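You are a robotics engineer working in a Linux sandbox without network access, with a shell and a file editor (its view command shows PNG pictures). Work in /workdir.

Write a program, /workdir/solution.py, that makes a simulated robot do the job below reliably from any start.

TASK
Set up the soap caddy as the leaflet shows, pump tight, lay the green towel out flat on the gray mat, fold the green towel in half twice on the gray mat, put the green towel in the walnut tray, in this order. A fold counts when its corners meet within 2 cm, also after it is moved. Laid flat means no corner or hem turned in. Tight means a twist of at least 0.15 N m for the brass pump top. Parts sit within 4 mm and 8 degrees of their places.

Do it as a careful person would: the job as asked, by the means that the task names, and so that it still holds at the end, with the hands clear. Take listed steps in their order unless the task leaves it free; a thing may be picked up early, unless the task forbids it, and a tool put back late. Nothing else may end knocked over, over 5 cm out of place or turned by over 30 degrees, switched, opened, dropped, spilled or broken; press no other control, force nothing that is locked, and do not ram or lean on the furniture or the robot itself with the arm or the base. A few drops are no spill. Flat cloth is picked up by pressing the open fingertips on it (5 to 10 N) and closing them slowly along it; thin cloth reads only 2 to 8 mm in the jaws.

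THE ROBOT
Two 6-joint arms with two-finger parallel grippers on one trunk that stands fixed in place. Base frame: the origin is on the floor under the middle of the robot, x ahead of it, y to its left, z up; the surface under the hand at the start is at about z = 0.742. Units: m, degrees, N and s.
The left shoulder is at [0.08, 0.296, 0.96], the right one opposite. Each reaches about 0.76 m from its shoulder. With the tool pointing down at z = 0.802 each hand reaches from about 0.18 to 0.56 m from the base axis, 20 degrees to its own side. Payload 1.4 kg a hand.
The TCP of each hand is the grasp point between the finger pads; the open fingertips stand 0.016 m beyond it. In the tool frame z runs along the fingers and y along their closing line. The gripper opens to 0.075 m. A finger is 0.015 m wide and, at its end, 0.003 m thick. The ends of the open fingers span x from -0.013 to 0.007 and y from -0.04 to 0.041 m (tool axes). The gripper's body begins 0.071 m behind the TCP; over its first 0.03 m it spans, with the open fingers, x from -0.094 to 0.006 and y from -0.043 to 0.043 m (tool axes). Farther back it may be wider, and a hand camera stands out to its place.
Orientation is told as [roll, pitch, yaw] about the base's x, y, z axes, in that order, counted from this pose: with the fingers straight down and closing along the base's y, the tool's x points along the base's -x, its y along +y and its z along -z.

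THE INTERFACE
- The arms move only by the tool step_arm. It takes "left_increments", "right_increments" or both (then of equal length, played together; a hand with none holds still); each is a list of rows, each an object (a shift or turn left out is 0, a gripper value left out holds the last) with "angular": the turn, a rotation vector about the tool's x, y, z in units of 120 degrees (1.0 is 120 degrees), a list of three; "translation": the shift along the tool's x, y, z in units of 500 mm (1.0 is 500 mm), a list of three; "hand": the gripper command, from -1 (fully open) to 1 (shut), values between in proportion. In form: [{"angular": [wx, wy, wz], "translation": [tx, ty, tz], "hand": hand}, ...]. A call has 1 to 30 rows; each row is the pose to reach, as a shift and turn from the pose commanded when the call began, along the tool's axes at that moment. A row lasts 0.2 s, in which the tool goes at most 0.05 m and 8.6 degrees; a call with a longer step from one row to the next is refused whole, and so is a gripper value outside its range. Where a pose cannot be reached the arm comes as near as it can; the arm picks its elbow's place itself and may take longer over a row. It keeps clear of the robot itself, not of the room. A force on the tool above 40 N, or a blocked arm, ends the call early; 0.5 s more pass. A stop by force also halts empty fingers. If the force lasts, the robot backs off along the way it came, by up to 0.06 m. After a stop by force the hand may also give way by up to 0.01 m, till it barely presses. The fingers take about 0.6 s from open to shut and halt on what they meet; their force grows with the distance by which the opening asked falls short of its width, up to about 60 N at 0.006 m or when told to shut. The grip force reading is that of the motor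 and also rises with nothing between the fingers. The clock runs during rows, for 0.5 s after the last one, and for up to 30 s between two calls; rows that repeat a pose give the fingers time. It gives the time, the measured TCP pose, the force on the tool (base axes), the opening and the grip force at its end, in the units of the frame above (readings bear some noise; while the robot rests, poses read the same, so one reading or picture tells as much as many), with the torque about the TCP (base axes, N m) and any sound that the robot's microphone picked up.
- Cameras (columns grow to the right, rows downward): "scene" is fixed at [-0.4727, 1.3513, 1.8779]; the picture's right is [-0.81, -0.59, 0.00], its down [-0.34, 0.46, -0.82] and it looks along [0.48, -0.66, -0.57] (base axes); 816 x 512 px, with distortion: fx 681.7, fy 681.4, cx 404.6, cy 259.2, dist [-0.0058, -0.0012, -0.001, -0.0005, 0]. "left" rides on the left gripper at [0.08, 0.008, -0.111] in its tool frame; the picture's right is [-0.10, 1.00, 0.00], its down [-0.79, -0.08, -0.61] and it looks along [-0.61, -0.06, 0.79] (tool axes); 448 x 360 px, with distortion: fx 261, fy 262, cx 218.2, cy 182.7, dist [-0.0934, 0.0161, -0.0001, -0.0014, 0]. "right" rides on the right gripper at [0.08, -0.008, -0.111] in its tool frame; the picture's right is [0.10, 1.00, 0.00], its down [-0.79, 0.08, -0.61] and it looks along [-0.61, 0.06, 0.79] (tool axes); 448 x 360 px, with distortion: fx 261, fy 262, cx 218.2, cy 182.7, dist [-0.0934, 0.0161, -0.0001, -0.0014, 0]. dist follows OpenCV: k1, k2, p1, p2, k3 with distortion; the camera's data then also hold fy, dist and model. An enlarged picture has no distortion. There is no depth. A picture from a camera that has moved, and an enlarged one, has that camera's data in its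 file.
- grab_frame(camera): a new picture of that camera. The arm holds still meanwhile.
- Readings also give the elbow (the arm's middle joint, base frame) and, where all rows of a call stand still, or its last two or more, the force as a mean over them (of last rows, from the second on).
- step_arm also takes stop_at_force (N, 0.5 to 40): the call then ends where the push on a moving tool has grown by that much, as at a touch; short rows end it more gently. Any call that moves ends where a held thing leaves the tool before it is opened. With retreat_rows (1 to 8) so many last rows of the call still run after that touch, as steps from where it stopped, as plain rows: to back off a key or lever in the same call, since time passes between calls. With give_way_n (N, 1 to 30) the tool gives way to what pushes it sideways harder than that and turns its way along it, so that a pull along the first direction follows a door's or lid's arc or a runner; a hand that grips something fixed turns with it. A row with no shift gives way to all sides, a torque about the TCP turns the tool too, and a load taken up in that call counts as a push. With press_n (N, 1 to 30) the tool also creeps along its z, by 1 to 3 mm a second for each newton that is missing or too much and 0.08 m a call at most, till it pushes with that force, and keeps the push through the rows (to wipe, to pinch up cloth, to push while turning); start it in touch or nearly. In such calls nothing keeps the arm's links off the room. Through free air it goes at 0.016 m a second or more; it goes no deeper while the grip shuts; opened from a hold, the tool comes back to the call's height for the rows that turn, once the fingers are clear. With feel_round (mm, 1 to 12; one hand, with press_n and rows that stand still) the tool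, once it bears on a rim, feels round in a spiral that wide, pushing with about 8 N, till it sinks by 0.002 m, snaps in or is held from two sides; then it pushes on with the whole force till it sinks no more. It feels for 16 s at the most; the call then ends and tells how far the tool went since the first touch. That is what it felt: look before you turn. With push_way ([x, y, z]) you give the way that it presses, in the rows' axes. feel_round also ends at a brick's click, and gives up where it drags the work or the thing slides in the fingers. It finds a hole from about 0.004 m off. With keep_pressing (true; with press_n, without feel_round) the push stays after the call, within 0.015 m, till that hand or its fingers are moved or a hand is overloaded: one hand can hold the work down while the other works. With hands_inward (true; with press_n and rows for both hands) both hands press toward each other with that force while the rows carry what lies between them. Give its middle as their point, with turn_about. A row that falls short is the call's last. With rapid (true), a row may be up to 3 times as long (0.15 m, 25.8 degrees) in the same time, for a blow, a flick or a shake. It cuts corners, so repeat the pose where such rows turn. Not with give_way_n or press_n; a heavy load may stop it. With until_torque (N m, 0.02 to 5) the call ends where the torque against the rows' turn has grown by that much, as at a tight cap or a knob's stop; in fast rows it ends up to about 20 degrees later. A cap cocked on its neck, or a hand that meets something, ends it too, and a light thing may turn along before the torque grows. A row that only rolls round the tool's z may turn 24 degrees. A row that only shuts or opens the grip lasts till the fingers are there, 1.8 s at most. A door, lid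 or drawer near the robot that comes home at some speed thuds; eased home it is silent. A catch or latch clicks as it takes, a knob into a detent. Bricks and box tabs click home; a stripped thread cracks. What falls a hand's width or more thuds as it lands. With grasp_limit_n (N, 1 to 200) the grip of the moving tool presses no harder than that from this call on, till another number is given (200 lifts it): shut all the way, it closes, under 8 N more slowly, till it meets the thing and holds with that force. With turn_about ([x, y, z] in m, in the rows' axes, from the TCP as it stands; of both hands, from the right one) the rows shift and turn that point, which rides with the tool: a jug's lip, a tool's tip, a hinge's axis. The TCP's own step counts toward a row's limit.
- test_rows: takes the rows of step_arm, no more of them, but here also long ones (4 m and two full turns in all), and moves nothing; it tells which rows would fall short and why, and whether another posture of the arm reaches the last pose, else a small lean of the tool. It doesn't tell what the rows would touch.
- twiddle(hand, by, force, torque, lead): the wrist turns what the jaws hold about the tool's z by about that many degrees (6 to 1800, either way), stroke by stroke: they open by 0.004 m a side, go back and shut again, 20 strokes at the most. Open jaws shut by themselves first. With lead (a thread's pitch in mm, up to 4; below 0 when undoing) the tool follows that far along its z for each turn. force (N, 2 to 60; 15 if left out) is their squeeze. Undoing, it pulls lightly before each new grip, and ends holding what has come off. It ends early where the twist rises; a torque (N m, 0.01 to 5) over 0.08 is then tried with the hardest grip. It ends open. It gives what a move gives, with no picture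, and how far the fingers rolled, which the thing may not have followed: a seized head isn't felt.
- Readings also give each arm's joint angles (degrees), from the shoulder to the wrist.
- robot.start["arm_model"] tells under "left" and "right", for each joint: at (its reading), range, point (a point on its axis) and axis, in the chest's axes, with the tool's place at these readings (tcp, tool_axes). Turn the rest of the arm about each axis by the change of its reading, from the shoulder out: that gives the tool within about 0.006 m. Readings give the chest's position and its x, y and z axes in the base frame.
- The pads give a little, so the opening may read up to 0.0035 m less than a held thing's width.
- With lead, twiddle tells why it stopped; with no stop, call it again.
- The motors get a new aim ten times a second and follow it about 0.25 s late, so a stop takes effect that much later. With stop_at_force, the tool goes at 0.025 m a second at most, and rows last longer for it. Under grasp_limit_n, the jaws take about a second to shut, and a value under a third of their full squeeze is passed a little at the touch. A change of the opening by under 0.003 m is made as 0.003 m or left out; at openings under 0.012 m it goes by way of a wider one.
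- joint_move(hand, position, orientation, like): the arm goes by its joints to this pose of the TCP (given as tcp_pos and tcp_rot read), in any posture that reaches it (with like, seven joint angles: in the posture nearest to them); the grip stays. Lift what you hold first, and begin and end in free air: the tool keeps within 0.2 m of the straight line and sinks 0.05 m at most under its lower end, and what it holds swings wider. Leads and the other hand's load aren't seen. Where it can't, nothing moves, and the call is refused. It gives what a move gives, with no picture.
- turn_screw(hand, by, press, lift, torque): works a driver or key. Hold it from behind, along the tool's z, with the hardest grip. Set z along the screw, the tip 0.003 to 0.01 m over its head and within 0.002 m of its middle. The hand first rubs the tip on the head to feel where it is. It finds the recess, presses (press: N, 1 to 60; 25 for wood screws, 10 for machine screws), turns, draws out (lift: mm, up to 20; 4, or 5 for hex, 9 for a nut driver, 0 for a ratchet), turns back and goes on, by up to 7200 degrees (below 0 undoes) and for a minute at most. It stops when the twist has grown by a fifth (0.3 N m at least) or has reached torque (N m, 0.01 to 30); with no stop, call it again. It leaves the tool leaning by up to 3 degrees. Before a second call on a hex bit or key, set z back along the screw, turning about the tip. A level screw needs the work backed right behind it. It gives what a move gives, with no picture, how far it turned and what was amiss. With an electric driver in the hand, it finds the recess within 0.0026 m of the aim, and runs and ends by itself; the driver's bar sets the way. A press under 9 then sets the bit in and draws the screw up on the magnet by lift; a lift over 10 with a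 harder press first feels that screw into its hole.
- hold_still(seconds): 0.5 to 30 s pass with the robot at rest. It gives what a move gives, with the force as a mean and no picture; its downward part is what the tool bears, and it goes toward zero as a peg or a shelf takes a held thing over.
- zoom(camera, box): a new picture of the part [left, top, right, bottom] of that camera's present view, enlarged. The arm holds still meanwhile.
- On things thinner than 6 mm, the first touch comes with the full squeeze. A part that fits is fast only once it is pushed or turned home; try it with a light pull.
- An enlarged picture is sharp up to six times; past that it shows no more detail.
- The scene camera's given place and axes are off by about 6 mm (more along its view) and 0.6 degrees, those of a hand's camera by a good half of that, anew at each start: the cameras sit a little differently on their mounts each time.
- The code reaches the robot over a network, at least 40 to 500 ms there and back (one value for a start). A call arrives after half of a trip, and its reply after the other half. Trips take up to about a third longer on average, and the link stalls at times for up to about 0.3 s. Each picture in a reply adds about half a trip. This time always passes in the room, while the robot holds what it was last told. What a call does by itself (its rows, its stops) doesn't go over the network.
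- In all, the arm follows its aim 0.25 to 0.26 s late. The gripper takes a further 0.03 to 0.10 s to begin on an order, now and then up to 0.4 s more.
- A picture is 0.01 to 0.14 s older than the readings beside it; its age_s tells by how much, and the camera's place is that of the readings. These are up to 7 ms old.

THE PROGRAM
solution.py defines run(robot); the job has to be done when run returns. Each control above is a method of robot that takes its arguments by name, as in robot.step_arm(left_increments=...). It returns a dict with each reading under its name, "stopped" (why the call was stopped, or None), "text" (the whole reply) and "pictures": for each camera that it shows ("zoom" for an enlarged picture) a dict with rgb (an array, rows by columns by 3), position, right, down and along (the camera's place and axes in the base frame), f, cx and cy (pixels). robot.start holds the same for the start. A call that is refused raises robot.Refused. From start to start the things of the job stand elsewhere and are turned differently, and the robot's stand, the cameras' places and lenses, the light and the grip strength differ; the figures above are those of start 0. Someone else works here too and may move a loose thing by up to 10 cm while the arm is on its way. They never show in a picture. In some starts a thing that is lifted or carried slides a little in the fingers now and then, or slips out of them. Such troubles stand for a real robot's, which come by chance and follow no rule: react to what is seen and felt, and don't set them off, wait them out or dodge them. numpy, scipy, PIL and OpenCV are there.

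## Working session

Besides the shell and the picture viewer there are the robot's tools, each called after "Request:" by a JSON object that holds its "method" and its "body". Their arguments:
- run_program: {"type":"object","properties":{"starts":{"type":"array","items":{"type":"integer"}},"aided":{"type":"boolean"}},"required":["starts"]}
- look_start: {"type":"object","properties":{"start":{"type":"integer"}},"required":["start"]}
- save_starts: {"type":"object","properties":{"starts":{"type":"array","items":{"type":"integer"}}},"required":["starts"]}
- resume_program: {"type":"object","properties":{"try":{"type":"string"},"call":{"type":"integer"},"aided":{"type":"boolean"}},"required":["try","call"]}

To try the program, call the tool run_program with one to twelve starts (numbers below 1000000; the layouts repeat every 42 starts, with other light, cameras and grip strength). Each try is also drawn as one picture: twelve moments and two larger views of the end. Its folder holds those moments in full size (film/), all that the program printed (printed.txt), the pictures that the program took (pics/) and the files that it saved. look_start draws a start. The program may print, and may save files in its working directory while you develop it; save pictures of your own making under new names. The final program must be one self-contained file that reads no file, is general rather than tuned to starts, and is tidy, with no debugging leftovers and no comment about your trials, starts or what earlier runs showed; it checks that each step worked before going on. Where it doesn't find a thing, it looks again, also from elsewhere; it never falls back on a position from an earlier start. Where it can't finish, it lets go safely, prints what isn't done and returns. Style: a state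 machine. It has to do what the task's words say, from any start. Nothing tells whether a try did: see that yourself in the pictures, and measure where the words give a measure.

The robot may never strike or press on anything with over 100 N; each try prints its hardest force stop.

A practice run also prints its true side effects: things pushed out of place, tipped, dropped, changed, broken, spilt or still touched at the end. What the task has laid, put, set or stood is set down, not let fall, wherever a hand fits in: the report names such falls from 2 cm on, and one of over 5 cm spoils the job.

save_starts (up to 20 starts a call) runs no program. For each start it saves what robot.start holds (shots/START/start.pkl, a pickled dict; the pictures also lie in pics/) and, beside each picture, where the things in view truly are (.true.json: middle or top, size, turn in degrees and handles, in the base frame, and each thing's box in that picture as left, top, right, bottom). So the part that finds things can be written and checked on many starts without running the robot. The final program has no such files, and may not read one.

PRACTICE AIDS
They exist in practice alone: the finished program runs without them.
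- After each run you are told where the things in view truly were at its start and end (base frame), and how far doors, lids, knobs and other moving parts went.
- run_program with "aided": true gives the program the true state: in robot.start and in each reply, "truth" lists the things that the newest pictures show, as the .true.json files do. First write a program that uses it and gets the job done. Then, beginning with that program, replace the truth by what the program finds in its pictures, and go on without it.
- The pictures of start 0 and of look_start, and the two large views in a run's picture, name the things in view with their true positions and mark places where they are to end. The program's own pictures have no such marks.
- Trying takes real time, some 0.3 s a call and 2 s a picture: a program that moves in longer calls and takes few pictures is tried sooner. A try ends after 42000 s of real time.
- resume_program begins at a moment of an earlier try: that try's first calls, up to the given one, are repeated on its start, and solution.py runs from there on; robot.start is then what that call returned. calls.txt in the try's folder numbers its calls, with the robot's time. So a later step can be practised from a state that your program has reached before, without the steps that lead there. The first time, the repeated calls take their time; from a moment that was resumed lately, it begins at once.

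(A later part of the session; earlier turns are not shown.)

Request:
{"method": "run_program", "body": {"starts": [528,529,530,531,532,533,534,535,536,537,538,539]}}

```text
start 528: the program ran to its end; ended at 1412 s after 908 calls; force stops 0; side effects: none; picture: runs/093_start528/film.png
truly, at the start (base frame, m): square soap bottle middle [0.383, 0.503, 0.785], turned 119.0 degrees; votive candle middle [0.302, 0.45, 0.765], turned 74.0 degrees; soap dish middle [0.314, 0.361, 0.749], turned 19.0 degrees; guest soap middle [0.313, 0.232, 0.751], turned -102.0 degrees; brass pump top middle [0.595, 0.453, 0.755], turned -15.0 degrees; green towel middle [0.641, -0.392, 0.758], its own corners [[0.613, -0.305, 0.743], [0.592, -0.415, 0.743], [0.616, -0.506, 0.762], [0.712, -0.281, 0.743]], 32% lying open; gray mat top [0.455, -0.045, 0.742], turned -90.0 degrees; walnut tray top [0.384, -0.403, 0.746], turned -77.0 degrees; marble soap caddy middle [0.45, 0.26, 0.751], turned -90.0 degrees; pump stand middle [0.499, 0.383, 0.76], turned -90.0 degrees; walnut tray middle [0.384, -0.403, 0.751], turned -77.0 degrees
truly, at the end (base frame, m): square soap bottle middle [0.483, 0.294, 0.793], turned 89.0 degrees; votive candle middle [0.483, 0.223, 0.779], turned 8.0 degrees; soap dish middle [0.418, 0.259, 0.765], turned -90.0 degrees; guest soap middle [0.416, 0.259, 0.776], turned -90.0 degrees; brass pump top middle [0.474, 0.293, 0.831], turned -178.0 degrees; green towel middle [0.392, -0.407, 0.759], its own corners [[0.433, -0.312, 0.749], [0.432, -0.315, 0.772], [0.427, -0.307, 0.762], [0.432, -0.308, 0.756]], 26% lying open; gray mat top [0.455, -0.045, 0.742], turned -90.0 degrees; walnut tray top [0.384, -0.403, 0.746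], turned -77.0 degrees; marble soap caddy middle [0.45, 0.26, 0.751], turned -90.0 degrees; walnut tray middle [0.384, -0.403, 0.751], turned -77.0 degrees; pump stand middle [0.499, 0.383, 0.76], turned -90.0 degrees
Setback in "shake the towel out": the towel hangs in a lump
Setback in "shake the towel out": the towel hangs in a lump
All done

start 529: the program ran to its end; ended at 1552 s after 787 calls; force stops 0; side effects: none; picture: runs/093_start529/film.png
truly, at the start (base frame, m): square soap bottle middle [0.273, 0.539, 0.785], turned 72.0 degrees; votive candle middle [0.259, 0.463, 0.765], turned -108.0 degrees; soap dish middle [0.359, 0.638, 0.749], turned 141.0 degrees; guest soap middle [0.243, 0.357, 0.751], turned 1.0 degrees; brass pump top middle [0.539, 0.515, 0.755], turned -65.0 degrees; green towel middle [0.55, -0.257, 0.761], its own corners [[0.522, -0.164, 0.743], [0.488, -0.275, 0.743], [0.529, -0.305, 0.786], [0.589, -0.159, 0.743]], 35% lying open; walnut tray top [0.339, -0.244, 0.746], turned -85.0 degrees; pump stand middle [0.449, 0.533, 0.76], turned -90.0 degrees; walnut tray middle [0.339, -0.244, 0.751], turned -85.0 degrees; marble soap caddy middle [0.4, 0.41, 0.751], turned -90.0 degrees
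truly, at the end (base frame, m): square soap bottle middle [0.433, 0.444, 0.793], turned -1.0 degrees; votive candle middle [0.433, 0.372, 0.779], turned -168.0 degrees; soap dish middle [0.368, 0.41, 0.765], turned 90.0 degrees; guest soap middle [0.367, 0.409, 0.776], turned -90.0 degrees; brass pump top middle [0.425, 0.441, 0.831], turned -158.0 degrees; green towel middle [0.342, -0.238, 0.759], its own corners [[0.39, -0.154, 0.767], [0.399, -0.15, 0.749], [0.396, -0.148, 0.754], [0.388, -0.141, 0.76]], 26% lying open; gray mat top [0.405, 0.105, 0.742], turned -90.0 degrees; walnut tray top [0.339, -0.244, 0.746], turned -85.0 degrees; walnut tray middle [0.339, -0.244, 0.751], turned -85.0 degrees; marble soap caddy middle [0.4, 0.41, 0.751], turned -90.0 degrees; pump stand middle [0.449, 0.533, 0.76], turned -90.0 degrees
All done

start 530: the program ran to its end; ended at 988 s after 760 calls; force stops 0; side effects: none; picture: runs/093_start530/film.png
truly, at the start (base frame, m): square soap bottle middle [0.586, 0.535, 0.785], turned 114.0 degrees; votive candle middle [0.265, 0.457, 0.765], turned -118.0 degrees; soap dish middle [0.357, 0.486, 0.749], turned -109.0 degrees; guest soap middle [0.263, 0.261, 0.751], turned -8.0 degrees; brass pump top middle [0.475, 0.435, 0.755], turned -11.0 degrees; green towel middle [0.544, -0.396, 0.76], its own corners [[0.555, -0.304, 0.743], [0.491, -0.391, 0.743], [0.462, -0.471, 0.763], [0.63, -0.323, 0.743]], 34% lying open; gray mat top [0.405, 0.005, 0.742], turned -90.0 degrees; walnut tray top [0.335, -0.382, 0.746], turned -84.0 degrees; marble soap caddy middle [0.4, 0.31, 0.751], turned -90.0 degrees; walnut tray middle [0.335, -0.382, 0.751], turned -84.0 degrees; pump stand middle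 [0.513, 0.44, 0.76], turned -99.0 degrees; soap caddy leaflet middle [0.687, 0.243, 0.873], turned -85.0 degrees
truly, at the end (base frame, m): square soap bottle middle [0.434, 0.343, 0.793], turned 88.0 degrees; votive candle middle [0.434, 0.273, 0.779], turned 157.0 degrees; soap dish middle [0.368, 0.31, 0.765], turned 90.0 degrees; guest soap middle [0.367, 0.31, 0.776], turned -90.0 degrees; brass pump top middle [0.443, 0.342, 0.831], turned -11.0 degrees; green towel middle [0.342, -0.387, 0.759], its own corners [[0.404, -0.301, 0.755], [0.399, -0.299, 0.766], [0.405, -0.313, 0.769], [0.403, -0.299, 0.749]], 26% lying open; gray mat top [0.405, 0.005, 0.742], turned -90.0 degrees; walnut tray top [0.335, -0.382, 0.746], turned -84.0 degrees; marble soap caddy middle [0.401, 0.31, 0.751], turned -91.0 degrees; walnut tray middle [0.335, -0.382, 0.751], turned -84.0 degrees; pump stand middle [0.513, 0.44, 0.76], turned -99.0 degrees; soap caddy leaflet middle [0.687, 0.243, 0.873], turned -85.0 degrees
Setback in "seat the candle": the candle slipped out of the jaws
All done

start 531: the program ran to its end; ended at 977 s after 532 calls; force stops 0; side effects: none; picture: runs/093_start531/film.png
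truly, at the start (base frame, m): square soap bottle middle [0.256, 0.531, 0.785], turned -118.0 degrees; votive candle middle [0.227, 0.45, 0.765], turned -59.0 degrees; soap dish middle [0.307, 0.633, 0.749], turned 0.0 degrees; guest soap middle [0.211, 0.368, 0.751], turned 9.0 degrees; brass pump top middle [0.192, 0.621, 0.755], turned 79.0 degrees; green towel middle [0.493, -0.287, 0.758], its own corners [[0.474, -0.188, 0.743], [0.441, -0.3, 0.743], [0.438, -0.409, 0.775], [0.546, -0.181, 0.743]], 36% lying open; gray mat top [0.355, 0.105, 0.742], turned -90.0 degrees; walnut tray top [0.289, -0.278, 0.746], turned -87.0 degrees; pump stand middle [0.399, 0.533, 0.76], turned -90.0 degrees; marble soap caddy middle [0.35, 0.41, 0.751], turned -90.0 degrees; walnut tray middle [0.289, -0.278, 0.751], turned -87.0 degrees
truly, at the end (base frame, m): square soap bottle middle [0.383, 0.444, 0.793], turned 179.0 degrees; votive candle middle [0.383, 0.373, 0.779], turned -123.0 degrees; soap dish middle [0.318, 0.411, 0.765], turned -90.0 degrees; guest soap middle [0.318, 0.411, 0.776], turned -90.0 degrees; brass pump top middle [0.391, 0.44, 0.831], turned -28.0 degrees; green towel middle [0.288, -0.273, 0.759], its own corners [[0.344, -0.179, 0.761], [0.339, -0.183, 0.755], [0.339, -0.185, 0.749], [0.349, -0.191, 0.772]], 26% lying open; gray mat top [0.355, 0.105, 0.742], turned -90.0 degrees; walnut tray top [0.289, -0.278, 0.746], turned -87.0 degrees; walnut tray middle [0.289, -0.278, 0.751], turned -87.0 degrees; marble soap caddy middle [0.35, 0.41, 0.751], turned -90.0 degrees; pump stand middle [0.399, 0.533, 0.76], turned -90.0 degrees; soap caddy leaflet middle [0.654, 0.383, 0.873], turned -82.0 degrees
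All done

start 532: the program ran to its end; ended at 778 s after 579 calls; force stops 0; side effects: none; picture: runs/093_start532/film.png
truly, at the start (base frame, m): square soap bottle middle [0.322, 0.43, 0.785], turned 92.0 degrees; votive candle middle [0.271, 0.361, 0.765], turned -84.0 degrees; soap dish middle [0.438, 0.543, 0.749], turned -18.0 degrees; guest soap middle [0.247, 0.275, 0.751], turned 2.0 degrees; brass pump top middle [0.658, 0.372, 0.755], turned -94.0 degrees; green towel middle [0.62, -0.334, 0.762], its own corners [[0.619, -0.243, 0.743], [0.561, -0.332, 0.743], [0.553, -0.388, 0.764], [0.674, -0.253, 0.743]], 33% lying open; gray mat top [0.405, 0.005, 0.742], turned -90.0 degrees; walnut tray top [0.35, -0.355, 0.746], turned -102.0 degrees; pump stand middle [0.449, 0.433, 0.76], turned -90.0 degrees; marble soap caddy middle [0.4, 0.31, 0.751], turned -90.0 degrees; walnut tray middle [0.35, -0.355, 0.751], turned -102.0 degrees
truly, at the end (base frame, m): square soap bottle middle [0.433, 0.344, 0.793], turned 89.0 degrees; votive candle middle [0.434, 0.273, 0.779], turned -139.0 degrees; soap dish middle [0.368, 0.31, 0.765], turned -90.0 degrees; guest soap middle [0.366, 0.311, 0.776], turned -90.0 degrees; green towel middle [0.355, -0.359, 0.758], its own corners [[0.434, -0.289, 0.755], [0.436, -0.289, 0.763], [0.436, -0.305, 0.769], [0.434, -0.29, 0.749]], 26% lying open; gray mat top [0.405, 0.005, 0.742], turned -90.0 degrees; walnut tray top [0.35, -0.355, 0.746], turned -102.0 degrees; marble soap caddy middle [0.4, 0.31, 0.751], turned -90.0 degrees; walnut tray middle [0.35, -0.355, 0.751], turned -102.0 degrees; pump stand middle [0.449, 0.433, 0.76], turned -90.0 degrees
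Setback in "seat the dish": the dish slipped out of the jaws
All done

start 533: the program ran to its end; ended at 1009 s after 559 calls; force stops 0; side effects: none; picture: runs/093_start533/film.png
truly, at the start (base frame, m): square soap bottle middle [0.296, 0.598, 0.785], turned -38.0 degrees; votive candle middle [0.191, 0.426, 0.765], turned -108.0 degrees; soap dish middle [0.222, 0.514, 0.749], turned 2.0 degrees; guest soap middle [0.231, 0.352, 0.751], turned -2.0 degrees; brass pump top middle [0.495, 0.533, 0.755], turned 13.0 degrees; green towel middle [0.526, -0.265, 0.76], its own corners [[0.536, -0.167, 0.743], [0.474, -0.257, 0.743], [0.433, -0.38, 0.76], [0.611, -0.189, 0.743]], 36% lying open; gray mat top [0.355, 0.105, 0.742], turned -90.0 degrees; walnut tray top [0.298, -0.268, 0.746], turned -75.0 degrees; pump stand middle [0.399, 0.533, 0.76], turned -90.0 degrees; marble soap caddy middle [0.35, 0.41, 0.751], turned -90.0 degrees; walnut tray middle [0.298, -0.268, 0.751], turned -75.0 degrees
truly, at the end (base frame, m): square soap bottle middle [0.383, 0.444, 0.793], turned -91.0 degrees; votive candle middle [0.384, 0.373, 0.779], turned -141.0 degrees; soap dish middle [0.318, 0.411, 0.765], turned -90.0 degrees; guest soap middle [0.316, 0.41, 0.776], turned -90.0 degrees; brass pump top middle [0.375, 0.439, 0.831], turned -149.0 degrees; green towel middle [0.31, -0.273, 0.758], its own corners [[0.346, -0.175, 0.755], [0.352, -0.171, 0.763], [0.357, -0.184, 0.768], [0.345, -0.176, 0.749]], 27% lying open; walnut tray top [0.298, -0.268, 0.746], turned -75.0 degrees; walnut tray middle [0.298, -0.268, 0.751], turned -75.0 degrees; marble soap caddy middle [0.35, 0.41, 0.751], turned -90.0 degrees; pump stand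 middle [0.399, 0.533, 0.76], turned -90.0 degrees; soap caddy leaflet middle [0.665, 0.248, 0.873], turned -87.0 degrees
All done

start 534: the program ran to its end; ended at 2915 s after 1518 calls; force stops 0; side effects: none; picture: runs/093_start534/film.png
truly, at the start (base frame, m): square soap bottle middle [0.461, 0.659, 0.785], turned -119.0 degrees; votive candle middle [0.306, 0.636, 0.765], turned -6.0 degrees; soap dish middle [0.315, 0.554, 0.749], turned 0.0 degrees; guest soap middle [0.308, 0.441, 0.751], turned -32.0 degrees; brass pump top middle [0.6, 0.509, 0.755], turned 55.0 degrees; green towel middle [0.595, -0.207, 0.757], its own corners [[0.562, -0.124, 0.746], [0.517, -0.233, 0.743], [0.583, -0.356, 0.743], [0.702, -0.163, 0.743]], 41% lying open; gray mat top [0.455, 0.155, 0.742], turned -90.0 degrees; walnut tray top [0.424, -0.212, 0.746], turned -92.0 degrees; walnut tray middle [0.424, -0.212, 0.751], turned -92.0 degrees; marble soap caddy middle [0.45, 0.46, 0.751], turned -90.0 degrees; pump stand middle [0.499, 0.583, 0.76], turned -90.0 degrees
truly, at the end (base frame, m): square soap bottle middle [0.483, 0.494, 0.793], turned 179.0 degrees; votive candle middle [0.483, 0.423, 0.779], turned -117.0 degrees; soap dish middle [0.418, 0.459, 0.765], turned -90.0 degrees; guest soap middle [0.417, 0.459, 0.776], turned 90.0 degrees; brass pump top middle [0.489, 0.488, 0.831], turned -47.0 degrees; green towel middle [0.427, -0.208, 0.759], its own corners [[0.486, -0.126, 0.766], [0.487, -0.13, 0.749], [0.486, -0.128, 0.754], [0.486, -0.114, 0.759]], 27% lying open; gray mat top [0.455, 0.155, 0.742], turned -90.0 degrees; walnut tray top [0.424, -0.212, 0.746], turned -92.0 degrees; walnut tray middle [0.424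, -0.212, 0.751], turned -92.0 degrees; marble soap caddy middle [0.45, 0.46, 0.751], turned -90.0 degrees; pump stand middle [0.499, 0.583, 0.76], turned -90.0 degrees
Setback in "shake the towel out": the towel hangs in a lump
Setback in "shake the towel out": the towel hangs in a lump
Setback in "lay the towel flat": the jaws missed the towel
Setback in "shake the towel out": the towel hangs in a lump
All done

start 535: the program ran to its end; ended at 1299 s after 655 calls; force stops 0; side effects: none; picture: runs/093_start535/film.png
truly, at the start (base frame, m): square soap bottle middle [0.365, 0.386, 0.785], turned -46.0 degrees; votive candle middle [0.6, 0.455, 0.765], turned -55.0 degrees; soap dish middle [0.495, 0.547, 0.749], turned 10.0 degrees; guest soap middle [0.375, 0.526, 0.751], turned -109.0 degrees; brass pump top middle [0.491, 0.434, 0.784], turned 13.0 degrees; green towel middle [0.678, -0.343, 0.758], its own corners [[0.705, -0.252, 0.743], [0.625, -0.335, 0.743], [0.597, -0.438, 0.759], [0.798, -0.289, 0.743]], 35% lying open; gray mat top [0.505, 0.005, 0.742], turned -90.0 degrees; walnut tray top [0.414, -0.346, 0.746], turned -87.0 degrees; pump stand middle [0.482, 0.432, 0.76], turned -77.0 degrees; walnut tray middle [0.414, -0.346, 0.751], turned -87.0 degrees; marble soap caddy middle [0.5, 0.31, 0.751], turned -90.0 degrees
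truly, at the end (base frame, m): square soap bottle middle [0.533, 0.344, 0.793], turned -91.0 degrees; votive candle middle [0.533, 0.273, 0.779], turned -27.0 degrees; soap dish middle [0.467, 0.309, 0.765], turned -90.0 degrees; guest soap middle [0.466, 0.31, 0.776], turned 90.0 degrees; brass pump top middle [0.532, 0.353, 0.831], turned 94.0 degrees; green towel middle [0.413, -0.34, 0.759], its own corners [[0.468, -0.251, 0.749], [0.464, -0.257, 0.771], [0.464, -0.247, 0.761], [0.468, -0.25, 0.755]], 25% lying open; gray mat top [0.505, 0.005, 0.742], turned -90.0 degrees; walnut tray top [0.414, -0.346, 0.746], turned -87.0 degrees; walnut tray middle [0.414, -0.346, 0.751], turned -87.0 degrees; marble soap caddy middle [0.5, 0.31, 0.751], turned -90.0 degrees; pump stand middle [0.482, 0.43, 0.76], turned -77.0 degrees
All done

start 536: the program ran to its end; ended at 961 s after 555 calls; force stops 0; side effects: none; picture: runs/093_start536/film.png
truly, at the start (base frame, m): square soap bottle middle [0.292, 0.58, 0.785], turned 96.0 degrees; votive candle middle [0.413, 0.565, 0.765], turned -151.0 degrees; soap dish middle [0.332, 0.482, 0.749], turned 8.0 degrees; guest soap middle [0.31, 0.33, 0.751], turned 15.0 degrees; brass pump top middle [0.609, 0.504, 0.755], turned 75.0 degrees; green towel middle [0.622, -0.305, 0.759], its own corners [[0.647, -0.226, 0.743], [0.568, -0.295, 0.743], [0.542, -0.355, 0.761], [0.727, -0.235, 0.743]], 32% lying open; gray mat top [0.455, 0.055, 0.742], turned -90.0 degrees; walnut tray top [0.385, -0.319, 0.746], turned -75.0 degrees; walnut tray middle [0.385, -0.319, 0.751], turned -75.0 degrees; pump stand middle [0.499, 0.483, 0.76], turned -90.0 degrees; marble soap caddy middle [0.45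, 0.36, 0.751], turned -90.0 degrees
truly, at the end (base frame, m): square soap bottle middle [0.483, 0.394, 0.793], turned 89.0 degrees; votive candle middle [0.484, 0.323, 0.779], turned 125.0 degrees; soap dish middle [0.418, 0.36, 0.765], turned -90.0 degrees; guest soap middle [0.418, 0.36, 0.776], turned 90.0 degrees; brass pump top middle [0.49, 0.388, 0.831], turned -40.0 degrees; green towel middle [0.387, -0.318, 0.758], its own corners [[0.426, -0.22, 0.755], [0.427, -0.219, 0.764], [0.432, -0.229, 0.767], [0.426, -0.222, 0.749]], 26% lying open; gray mat top [0.455, 0.055, 0.742], turned -90.0 degrees; walnut tray top [0.385, -0.319, 0.746], turned -75.0 degrees; walnut tray middle [0.385, -0.319, 0.751], turned -75.0 degrees; marble soap caddy middle [0.45, 0.36, 0.751], turned -90.0 degrees; pump stand middle [0.499, 0.483, 0.76], turned -90.0 degrees
All done

start 537: the program ran to its end; ended at 1009 s after 673 calls; force stops 0; side effects: none; picture: runs/093_start537/film.png
truly, at the start (base frame, m): square soap bottle middle [0.373, 0.523, 0.785], turned -122.0 degrees; votive candle middle [0.34, 0.312, 0.765], turned -75.0 degrees; soap dish middle [0.52, 0.482, 0.749], turned -95.0 degrees; guest soap middle [0.373, 0.394, 0.751], turned 113.0 degrees; brass pump top middle [0.591, 0.488, 0.785], turned -89.0 degrees; green towel middle [0.638, -0.41, 0.762], its own corners [[0.663, -0.315, 0.743], [0.587, -0.395, 0.743], [0.534, -0.532, 0.743], [0.714, -0.346, 0.743]], 37% lying open; gray mat top [0.505, 0.005, 0.742], turned -90.0 degrees; walnut tray top [0.446, -0.383, 0.746], turned -71.0 degrees; pump stand middle [0.608, 0.465, 0.76], turned -85.0 degrees; marble soap caddy middle [0.5, 0.31, 0.751], turned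 -90.0 degrees; walnut tray middle [0.446, -0.383, 0.751], turned -71.0 degrees
truly, at the end (base frame, m): square soap bottle middle [0.533, 0.344, 0.793], turned 179.0 degrees; votive candle middle [0.534, 0.273, 0.779], turned -135.0 degrees; soap dish middle [0.468, 0.31, 0.765], turned 91.0 degrees; guest soap middle [0.469, 0.311, 0.776], turned 91.0 degrees; brass pump top middle [0.537, 0.352, 0.831], turned 63.0 degrees; green towel middle [0.415, -0.381, 0.758], its own corners [[0.452, -0.282, 0.754], [0.443, -0.278, 0.765], [0.449, -0.288, 0.771], [0.452, -0.285, 0.749]], 26% lying open; gray mat top [0.505, 0.005, 0.742], turned -90.0 degrees; walnut tray top [0.412, -0.38, 0.746], turned -70.0 degrees; walnut tray middle [0.412, -0.38, 0.751], turned -70.0 degrees; marble soap caddy middle [0.5, 0.31, 0.751], turned -90.0 degrees; pump stand middle [0.607, 0.458, 0.76], turned -75.0 degrees
All done

start 538: the program ran to its end; ended at 920 s after 567 calls; force stops 0; side effects: none; picture: runs/093_start538/film.png
truly, at the start (base frame, m): square soap bottle middle [0.358, 0.435, 0.785], turned 1.0 degrees; votive candle middle [0.262, 0.396, 0.765], turned -94.0 degrees; soap dish middle [0.515, 0.539, 0.749], turned -38.0 degrees; guest soap middle [0.259, 0.248, 0.751], turned 10.0 degrees; brass pump top middle [0.434, 0.537, 0.755], turned -86.0 degrees; green towel middle [0.576, -0.346, 0.76], its own corners [[0.579, -0.255, 0.743], [0.521, -0.35, 0.743], [0.52, -0.412, 0.767], [0.639, -0.258, 0.743]], 35% lying open; gray mat top [0.405, 0.005, 0.742], turned -90.0 degrees; walnut tray top [0.349, -0.35, 0.746], turned -81.0 degrees; marble soap caddy middle [0.4, 0.31, 0.751], turned -90.0 degrees; pump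 stand middle [0.449, 0.433, 0.76], turned -90.0 degrees; walnut tray middle [0.349, -0.35, 0.751], turned -81.0 degrees; soap caddy leaflet middle [0.728, 0.228, 0.873], turned -90.0 degrees
truly, at the end (base frame, m): square soap bottle middle [0.433, 0.344, 0.793], turned -1.0 degrees; votive candle middle [0.433, 0.272, 0.779], turned -98.0 degrees; soap dish middle [0.368, 0.31, 0.765], turned 90.0 degrees; guest soap middle [0.366, 0.31, 0.776], turned -90.0 degrees; brass pump top middle [0.424, 0.342, 0.831], turned -166.0 degrees; green towel middle [0.357, -0.353, 0.758], its own corners [[0.408, -0.26, 0.754], [0.408, -0.257, 0.762], [0.411, -0.27, 0.769], [0.407, -0.263, 0.749]], 26% lying open; gray mat top [0.405, 0.005, 0.742], turned -90.0 degrees; walnut tray top [0.349, -0.35, 0.746], turned -81.0 degrees; walnut tray middle [0.349, -0.35, 0.751], turned -81.0 degrees; marble soap caddy middle [0.4, 0.31, 0.751], turned -90.0 degrees; pump stand middle [0.454, 0.434, 0.76], turned -92.0 degrees; soap caddy leaflet middle [0.728, 0.228, 0.873], turned -90.0 degrees
Setback in "seat the bottle": the bottle slipped out of the jaws
Setback in "seat the candle": the candle slipped out of the jaws
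All done

start 539: the program ran to its end; ended at 931 s after 651 calls; force stops 0; side effects: none; picture: runs/093_start539/film.png
truly, at the start (base frame, m): square soap bottle middle [0.402, 0.458, 0.785], turned -46.0 degrees; votive candle middle [0.305, 0.272, 0.765], turned -77.0 degrees; soap dish middle [0.324, 0.361, 0.749], turned -1.0 degrees; guest soap middle [0.312, 0.207, 0.751], turned -5.0 degrees; brass pump top middle [0.554, 0.462, 0.755], turned -5.0 degrees; green towel middle [0.635, -0.404, 0.759], its own corners [[0.626, -0.314, 0.743], [0.583, -0.415, 0.743], [0.587, -0.484, 0.765], [0.705, -0.315, 0.743]], 33% lying open; gray mat top [0.455, -0.045, 0.742], turned -90.0 degrees; walnut tray top [0.416, -0.408, 0.746], turned -86.0 degrees; pump stand middle [0.499, 0.383, 0.76], turned -90.0 degrees; marble soap caddy middle [0.45, 0.26, 0.751], turned -90.0 degrees; walnut tray middle [0.416, -0.408, 0.751], turned -86.0 degrees
truly, at the end (base frame, m): square soap bottle middle [0.483, 0.294, 0.793], turned -91.0 degrees; votive candle middle [0.483, 0.223, 0.779], turned -132.0 degrees; soap dish middle [0.418, 0.26, 0.765], turned -90.0 degrees; guest soap middle [0.417, 0.26, 0.776], turned -90.0 degrees; brass pump top middle [0.49, 0.288, 0.831], turned -41.0 degrees; green towel middle [0.424, -0.404, 0.759], its own corners [[0.478, -0.312, 0.761], [0.482, -0.317, 0.755], [0.482, -0.319, 0.749], [0.478, -0.319, 0.768]], 25% lying open; gray mat top [0.455, -0.045, 0.742], turned -90.0 degrees; walnut tray top [0.416, -0.408, 0.746], turned -86.0 degrees; marble soap caddy middle [0.45, 0.26, 0.751], turned -90.0 degrees; walnut tray middle [0.416, -0.408, 0.751], turned -86.0 degrees; pump stand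 middle [0.499, 0.383, 0.76], turned -90.0 degrees
Setback in "seat the pump": a move lies beyond the left arm's reach
Setback in "seat the pump": a move lies beyond the left arm's reach
All done
```

```bash
cd /workdir/dev; cat fl.py; python fl.py 093; ls -t *.png | head -2; ls ../runs/093_start537/film ../runs/093_start532/film | tr '\n' ' '
```

```text
# fl.py BATCH : rectified last picture in which the whole open towel shows
import sys,glob,json,cv2,numpy as np
out=[]
num=lambda f:int(f.split('/')[-1].split('_')[0])
for d in sorted(glob.glob('/workdir/runs/%s_*'%sys.argv[1])):
    x,y=np.meshgrid(np.arange(.75,.12,-.002),np.arange(.4,-.36,-.002),indexing='ij'); P=np.stack([x,y,0*x+.745],-1); pick=None
    for f in sorted(glob.glob(d+'/pics/*_zoom.png'),key=num)[::-1]:
        j=json.load(open(f[:-3]+'json')); L=(P-j['position'])@np.array([j['right'],j['down'],j['along']]).T
        uv=(np.array([j['cx'],j['cy']])+j['f']*L[...,:2]/np.maximum(L[...,2:],1e-3)).astype(np.float32)
        im=cv2.remap(cv2.imread(f),uv,None,cv2.INTER_LINEAR); b=cv2.GaussianBlur(im,(0,0),1).astype(float)+3
        g=np.uint8((b[...,1]/b[...,2]>.99)&(b[...,1]/b[...,0]>1.14)&(b[...,1]>30)); n,l,st,c=cv2.connectedComponentsWithStats(g)
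        if n<2: continue
        k=1+st[1:,4].argmax(); a=st[k,4]*4e-6
        if pick and pick[3]-num(f)>5: break
        if a>.066 and (not pick or a>pick[0]): pick=(a,cv2.getRectSubPix(im,(230,180),tuple(map(float,c[k]))),num(f),pick[3] if pick else num(f))
    im=cv2.resize(np.clip(pick[1]*1.4,0,255).astype(np.uint8),None,fx=1.35,fy=1.35); cv2.putText(im,'%s #%d %.3f'%(d[-3:],pick[2],pick[0]),(2,12),0,.45,(0,255,255),1); out.append(im)
cv2.imwrite('a.png',np.vstack([np.hstack(out[k:k+4]) for k in range(0,12,4)]))
a.png
b.png
../runs/093_start532/film: 00_0s.png 01_26s.png 02_87s.png 03_111s.png 04_140s.png 05_197s.png 06_244s.png 07_337s.png 08_415s.png 09_514s.png 10_711s.png 11_778s.png  ../runs/093_start537/film: 00_0s.png 01_35s.png 02_90s.png 03_127s.png 04_185s.png 05_262s.png 06_326s.png 07_448s.png 08_614s.png 09_805s.png 10_899s.png 11_1009s.png 
```

View /workdir/runs/093_start537/film.png

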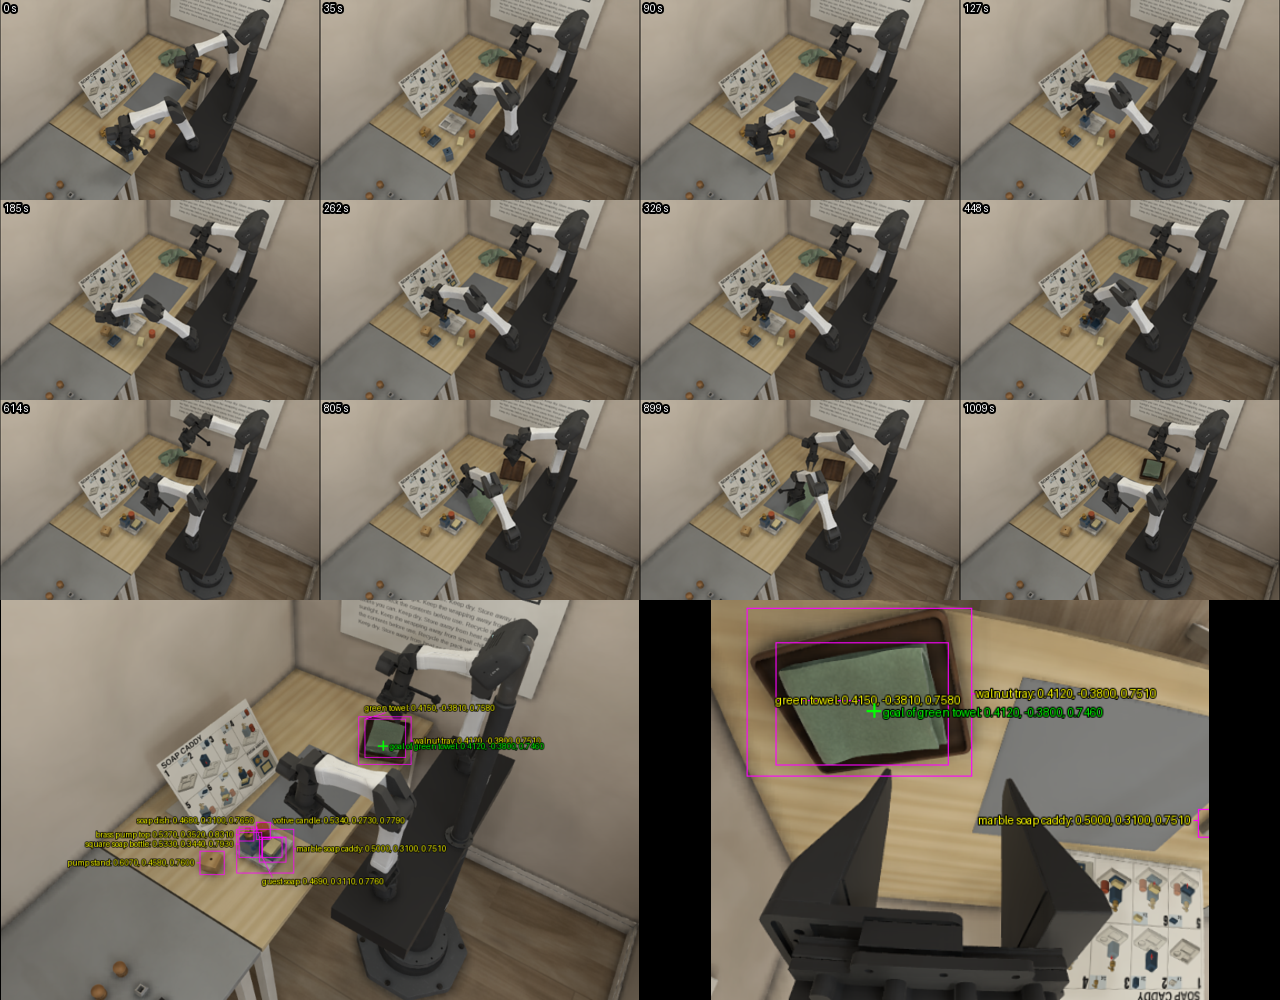

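View /workdir/dev/a.png

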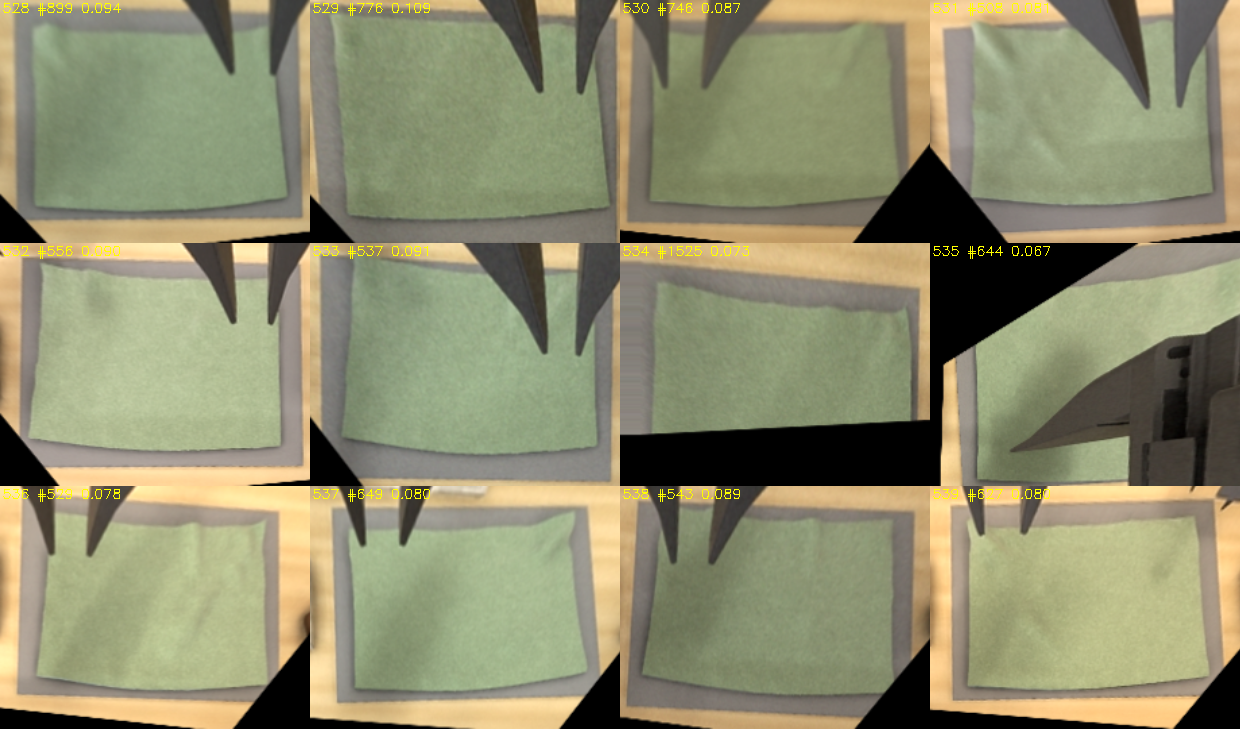

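```bash
cd /workdir/dev; awk '$2>640 && $2<810 {printf "%s:%s:%s ", $1, $2, substr($4,1,1)}' ../runs/093_start537/calls.txt; echo; ls ../runs/093_start537/pics | sort -n | tail -150 | grep png | head -50 | tr '\n' ' '; cat ../runs/093_start537/pics/$(ls ../runs/093_start537/pics | sort -n | grep json | tail -1) | tr -d ' \n' | cut -c1-400; echo; grep -n -A52 "def shake_out" src/80_towel.py | grep -v "# DEV" | cut -d- -f2-
```

```text
502:640.3:z 503:642.3:s 504:642.5:z 505:646.7:s 506:646.9:z 507:649.7:s 508:650.0:z 509:654.3:s 510:654.5:z 511:657.8:s 512:658.1:z 513:661.4:s 514:661.6:z 515:663.2:s 516:663.5:z 517:666.8:s 518:668.8:s 519:669.0:z 520:671.0:s 521:671.3:z 522:672.7:s 523:672.9:z 524:674.6:s 525:674.8:z 526:676.5:s 527:676.7:z 528:678.1:s 529:678.3:z 530:680.4:s 531:680.6:z 532:686.8:s 533:687.0:z 534:691.4:s 535:691.8:z 536:693.9:s 537:696.3:s 538:696.5:z 539:698.7:s 540:699.9:s 541:706.0:s 542:712.8:s 543:716.1:s 544:720.9:s 545:723.1:s 546:723.3:z 547:727.0:s 548:727.2:z 549:729.1:s 550:730.2:s 551:735.4:s 552:738.0:s 553:739.1:s 554:740.1:s 555:741.1:s 556:742.1:s 557:743.6:s 558:745.2:s 559:746.9:s 560:749.5:s 561:755.0:s 562:759.8:s 563:761.9:s 564:762.1:z 565:765.9:s 566:766.1:z 567:768.2:s 568:769.3:s 569:779.0:s 570:780.8:s 571:782.0:s 572:785.8:s 573:790.3:s 574:791.8:s 575:793.6:s 576:795.3:s 577:797.9:s 578:798.1:z 579:800.7:s 580:801.0:z 581:805.0:s 582:805.2:z 583:808.0:s 584:808.2:z 
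487_zoom.png 488_zoom.png 497_zoom.png 498_zoom.png 508_zoom.png 509_zoom.png 511_zoom.png 512_zoom.png 514_zoom.png 516_zoom.png 519_zoom.png 521_zoom.png 523_zoom.png 525_zoom.png 527_zoom.png 529_zoom.png 532_zoom.png 534_zoom.png 536_zoom.png 538_zoom.png 540_zoom.png 542_zoom.png 544_zoom.png 546_zoom.png 548_zoom.png 551_zoom.png 553_zoom.png 555_zoom.png 557_zoom.png 559_zoom.png 561_zoom.png 564_zoom.png 566_zoom.png 568_zoom.png 570_zoom.png 572_zoom.png 574_zoom.png 576_zoom.png 579_zoom.png 581_zoom.png 584_zoom.png 593_zoom.png 595_zoom.png 612_zoom.png 614_zoom.png 626_zoom.png 628_zoom.png 631_zoom.png 633_zoom.png 646_zoom.png {"position":[0.4622,-0.283,0.9707],"right":[-0.9915,-0.1077,0.0729],"down":[-0.0741,0.9285,0.3637],"along":[-0.107,0.3552,-0.9287],"f":636.5,"cx":169.7,"cy":469.7,"age_s":0.051}

132:    def shake_out(self, patch, top_end):
        """Passes the towel from hand to hand until they hold opposite corners, and lays it down doubled."""
        arm = self.take_heap(patch, top_end)
        for passes_left in range(6, -1, -1):
            self.trail(arm)
            self.take_tail(self.body.other(arm))
            self.stretch(-0.03, 0.1, 0.43, -35)
            if self.span() > 0.39 or not passes_left:
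                break
            self.lead_both([(-0.03, 0.035)], self.span() - 0.01)
            self.hands.let_go([arm])
            self.hands.stand_by(arm)
            arm = self.body.other(arm)
        span = self.span() - 0.006
        self.lead_both([(0, 0.24), (0.14, 0.24)], span, -50)
        arc = [(0.13, 0.215), (0.07, 0.19), (0, 0.15), (-0.07, 0.08), (-0.11, 0.02), (-0.115, 0.006)]
        self.lead_both(arc, span, -70)
        self.hands.let_go(self.both)

    def lay_out(self, edge, way):
        """Lifts the towel by the corners of a long edge and lays it down in a shallow arc, ahead (1) or back (-1)."""
        hands, normal = self.hands, np.cross(edge[0][0] - edge[1][0], UP)
        hands.pinch({arm: hands.poise_at_corner(arm, corner, bearing(normal) + arm.way * way * 35 * DEG)
                     for arm, corner in zip(self.both, edge)})
        hands.lead({arm: [fingertips(arm) + 0.08 * UP] for arm in self.both})
        self.stretch(0, 0.25, 0.34, 20 * way)
        span = self.span() - 0.003
        self.lead_both([(-0.14 * way, 0.25)], span)
        arc = np.array([(-0.135, 0.22), (-0.07, 0.19), (0, 0.135), (0.06, 0.07), (0.1, 0.02), (0.115, 0.003)])
        self.lead_both(arc * [way, 1], span, 35 * way)
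        hands.let_go(self.both)

    def seen_corners(self, arm, patch, end, sides, moved, layers):
        """Corners at one end of the towel, which has moved about so far, as this hand's camera shows them."""
        seen = self.hands.patch([self.body.picture(arm)], patch.end(end) + moved, layers, 0.2)
        return [seen.corner(end * patch.along + side * patch.across, patch.square_corner(end, side) + moved)[0]
                for side in sides]

    def corners_meet(self, arm, patch, end, corner, layers, reserve=CARRYING_RESERVE):
        """Whether the layers meet at the place of the far corner at one end, as seen from straight above."""
        place, ways = on_mat(corner, 0.005 * layers), (end * patch.along, patch.across)
        self.body.aim(arm, place, 0.21, insistence=15)
        view = self.body.picture(arm, place - 0.012 * sum(ways), 0.11)
        outer, upper = layer_corners(view, place, ways)
        return max(norm(outer), norm(outer - upper)) < CORNER_GAP - reserve

    def fold_lengthwise(self, patch):
```

```bash
cd /workdir; cmp solution.py dev/final_093.py && echo same; wc solution.py; ls runs | tail -14; ls runs/093_start532; cat runs/093_start532/printed.txt | head -60
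```

```text
same
  2747  16298 138851 solution.py
091_start501
092_start501
093_start528
093_start529
093_start530
093_start531
093_start532
093_start533
093_start534
093_start535
093_start536
093_start537
093_start538
093_start539
calls.txt
film
film.png
pics
printed.txt
solution.py
Setback in "seat the dish": the dish slipped out of the jaws
All done
```

```bash
cd /workdir; ls dev/src; wc -l dev/src/*
```

```text
10_geometry.py
20_things.py
30_vision.py
40_motion.py
50_scout.py
60_parts.py
70_cloth.py
80_towel.py
90_job.py
   236 dev/src/10_geometry.py
   246 dev/src/20_things.py
   473 dev/src/30_vision.py
   314 dev/src/40_motion.py
   230 dev/src/50_scout.py
   501 dev/src/60_parts.py
   313 dev/src/70_cloth.py
   287 dev/src/80_towel.py
   190 dev/src/90_job.py
  2790 total
```

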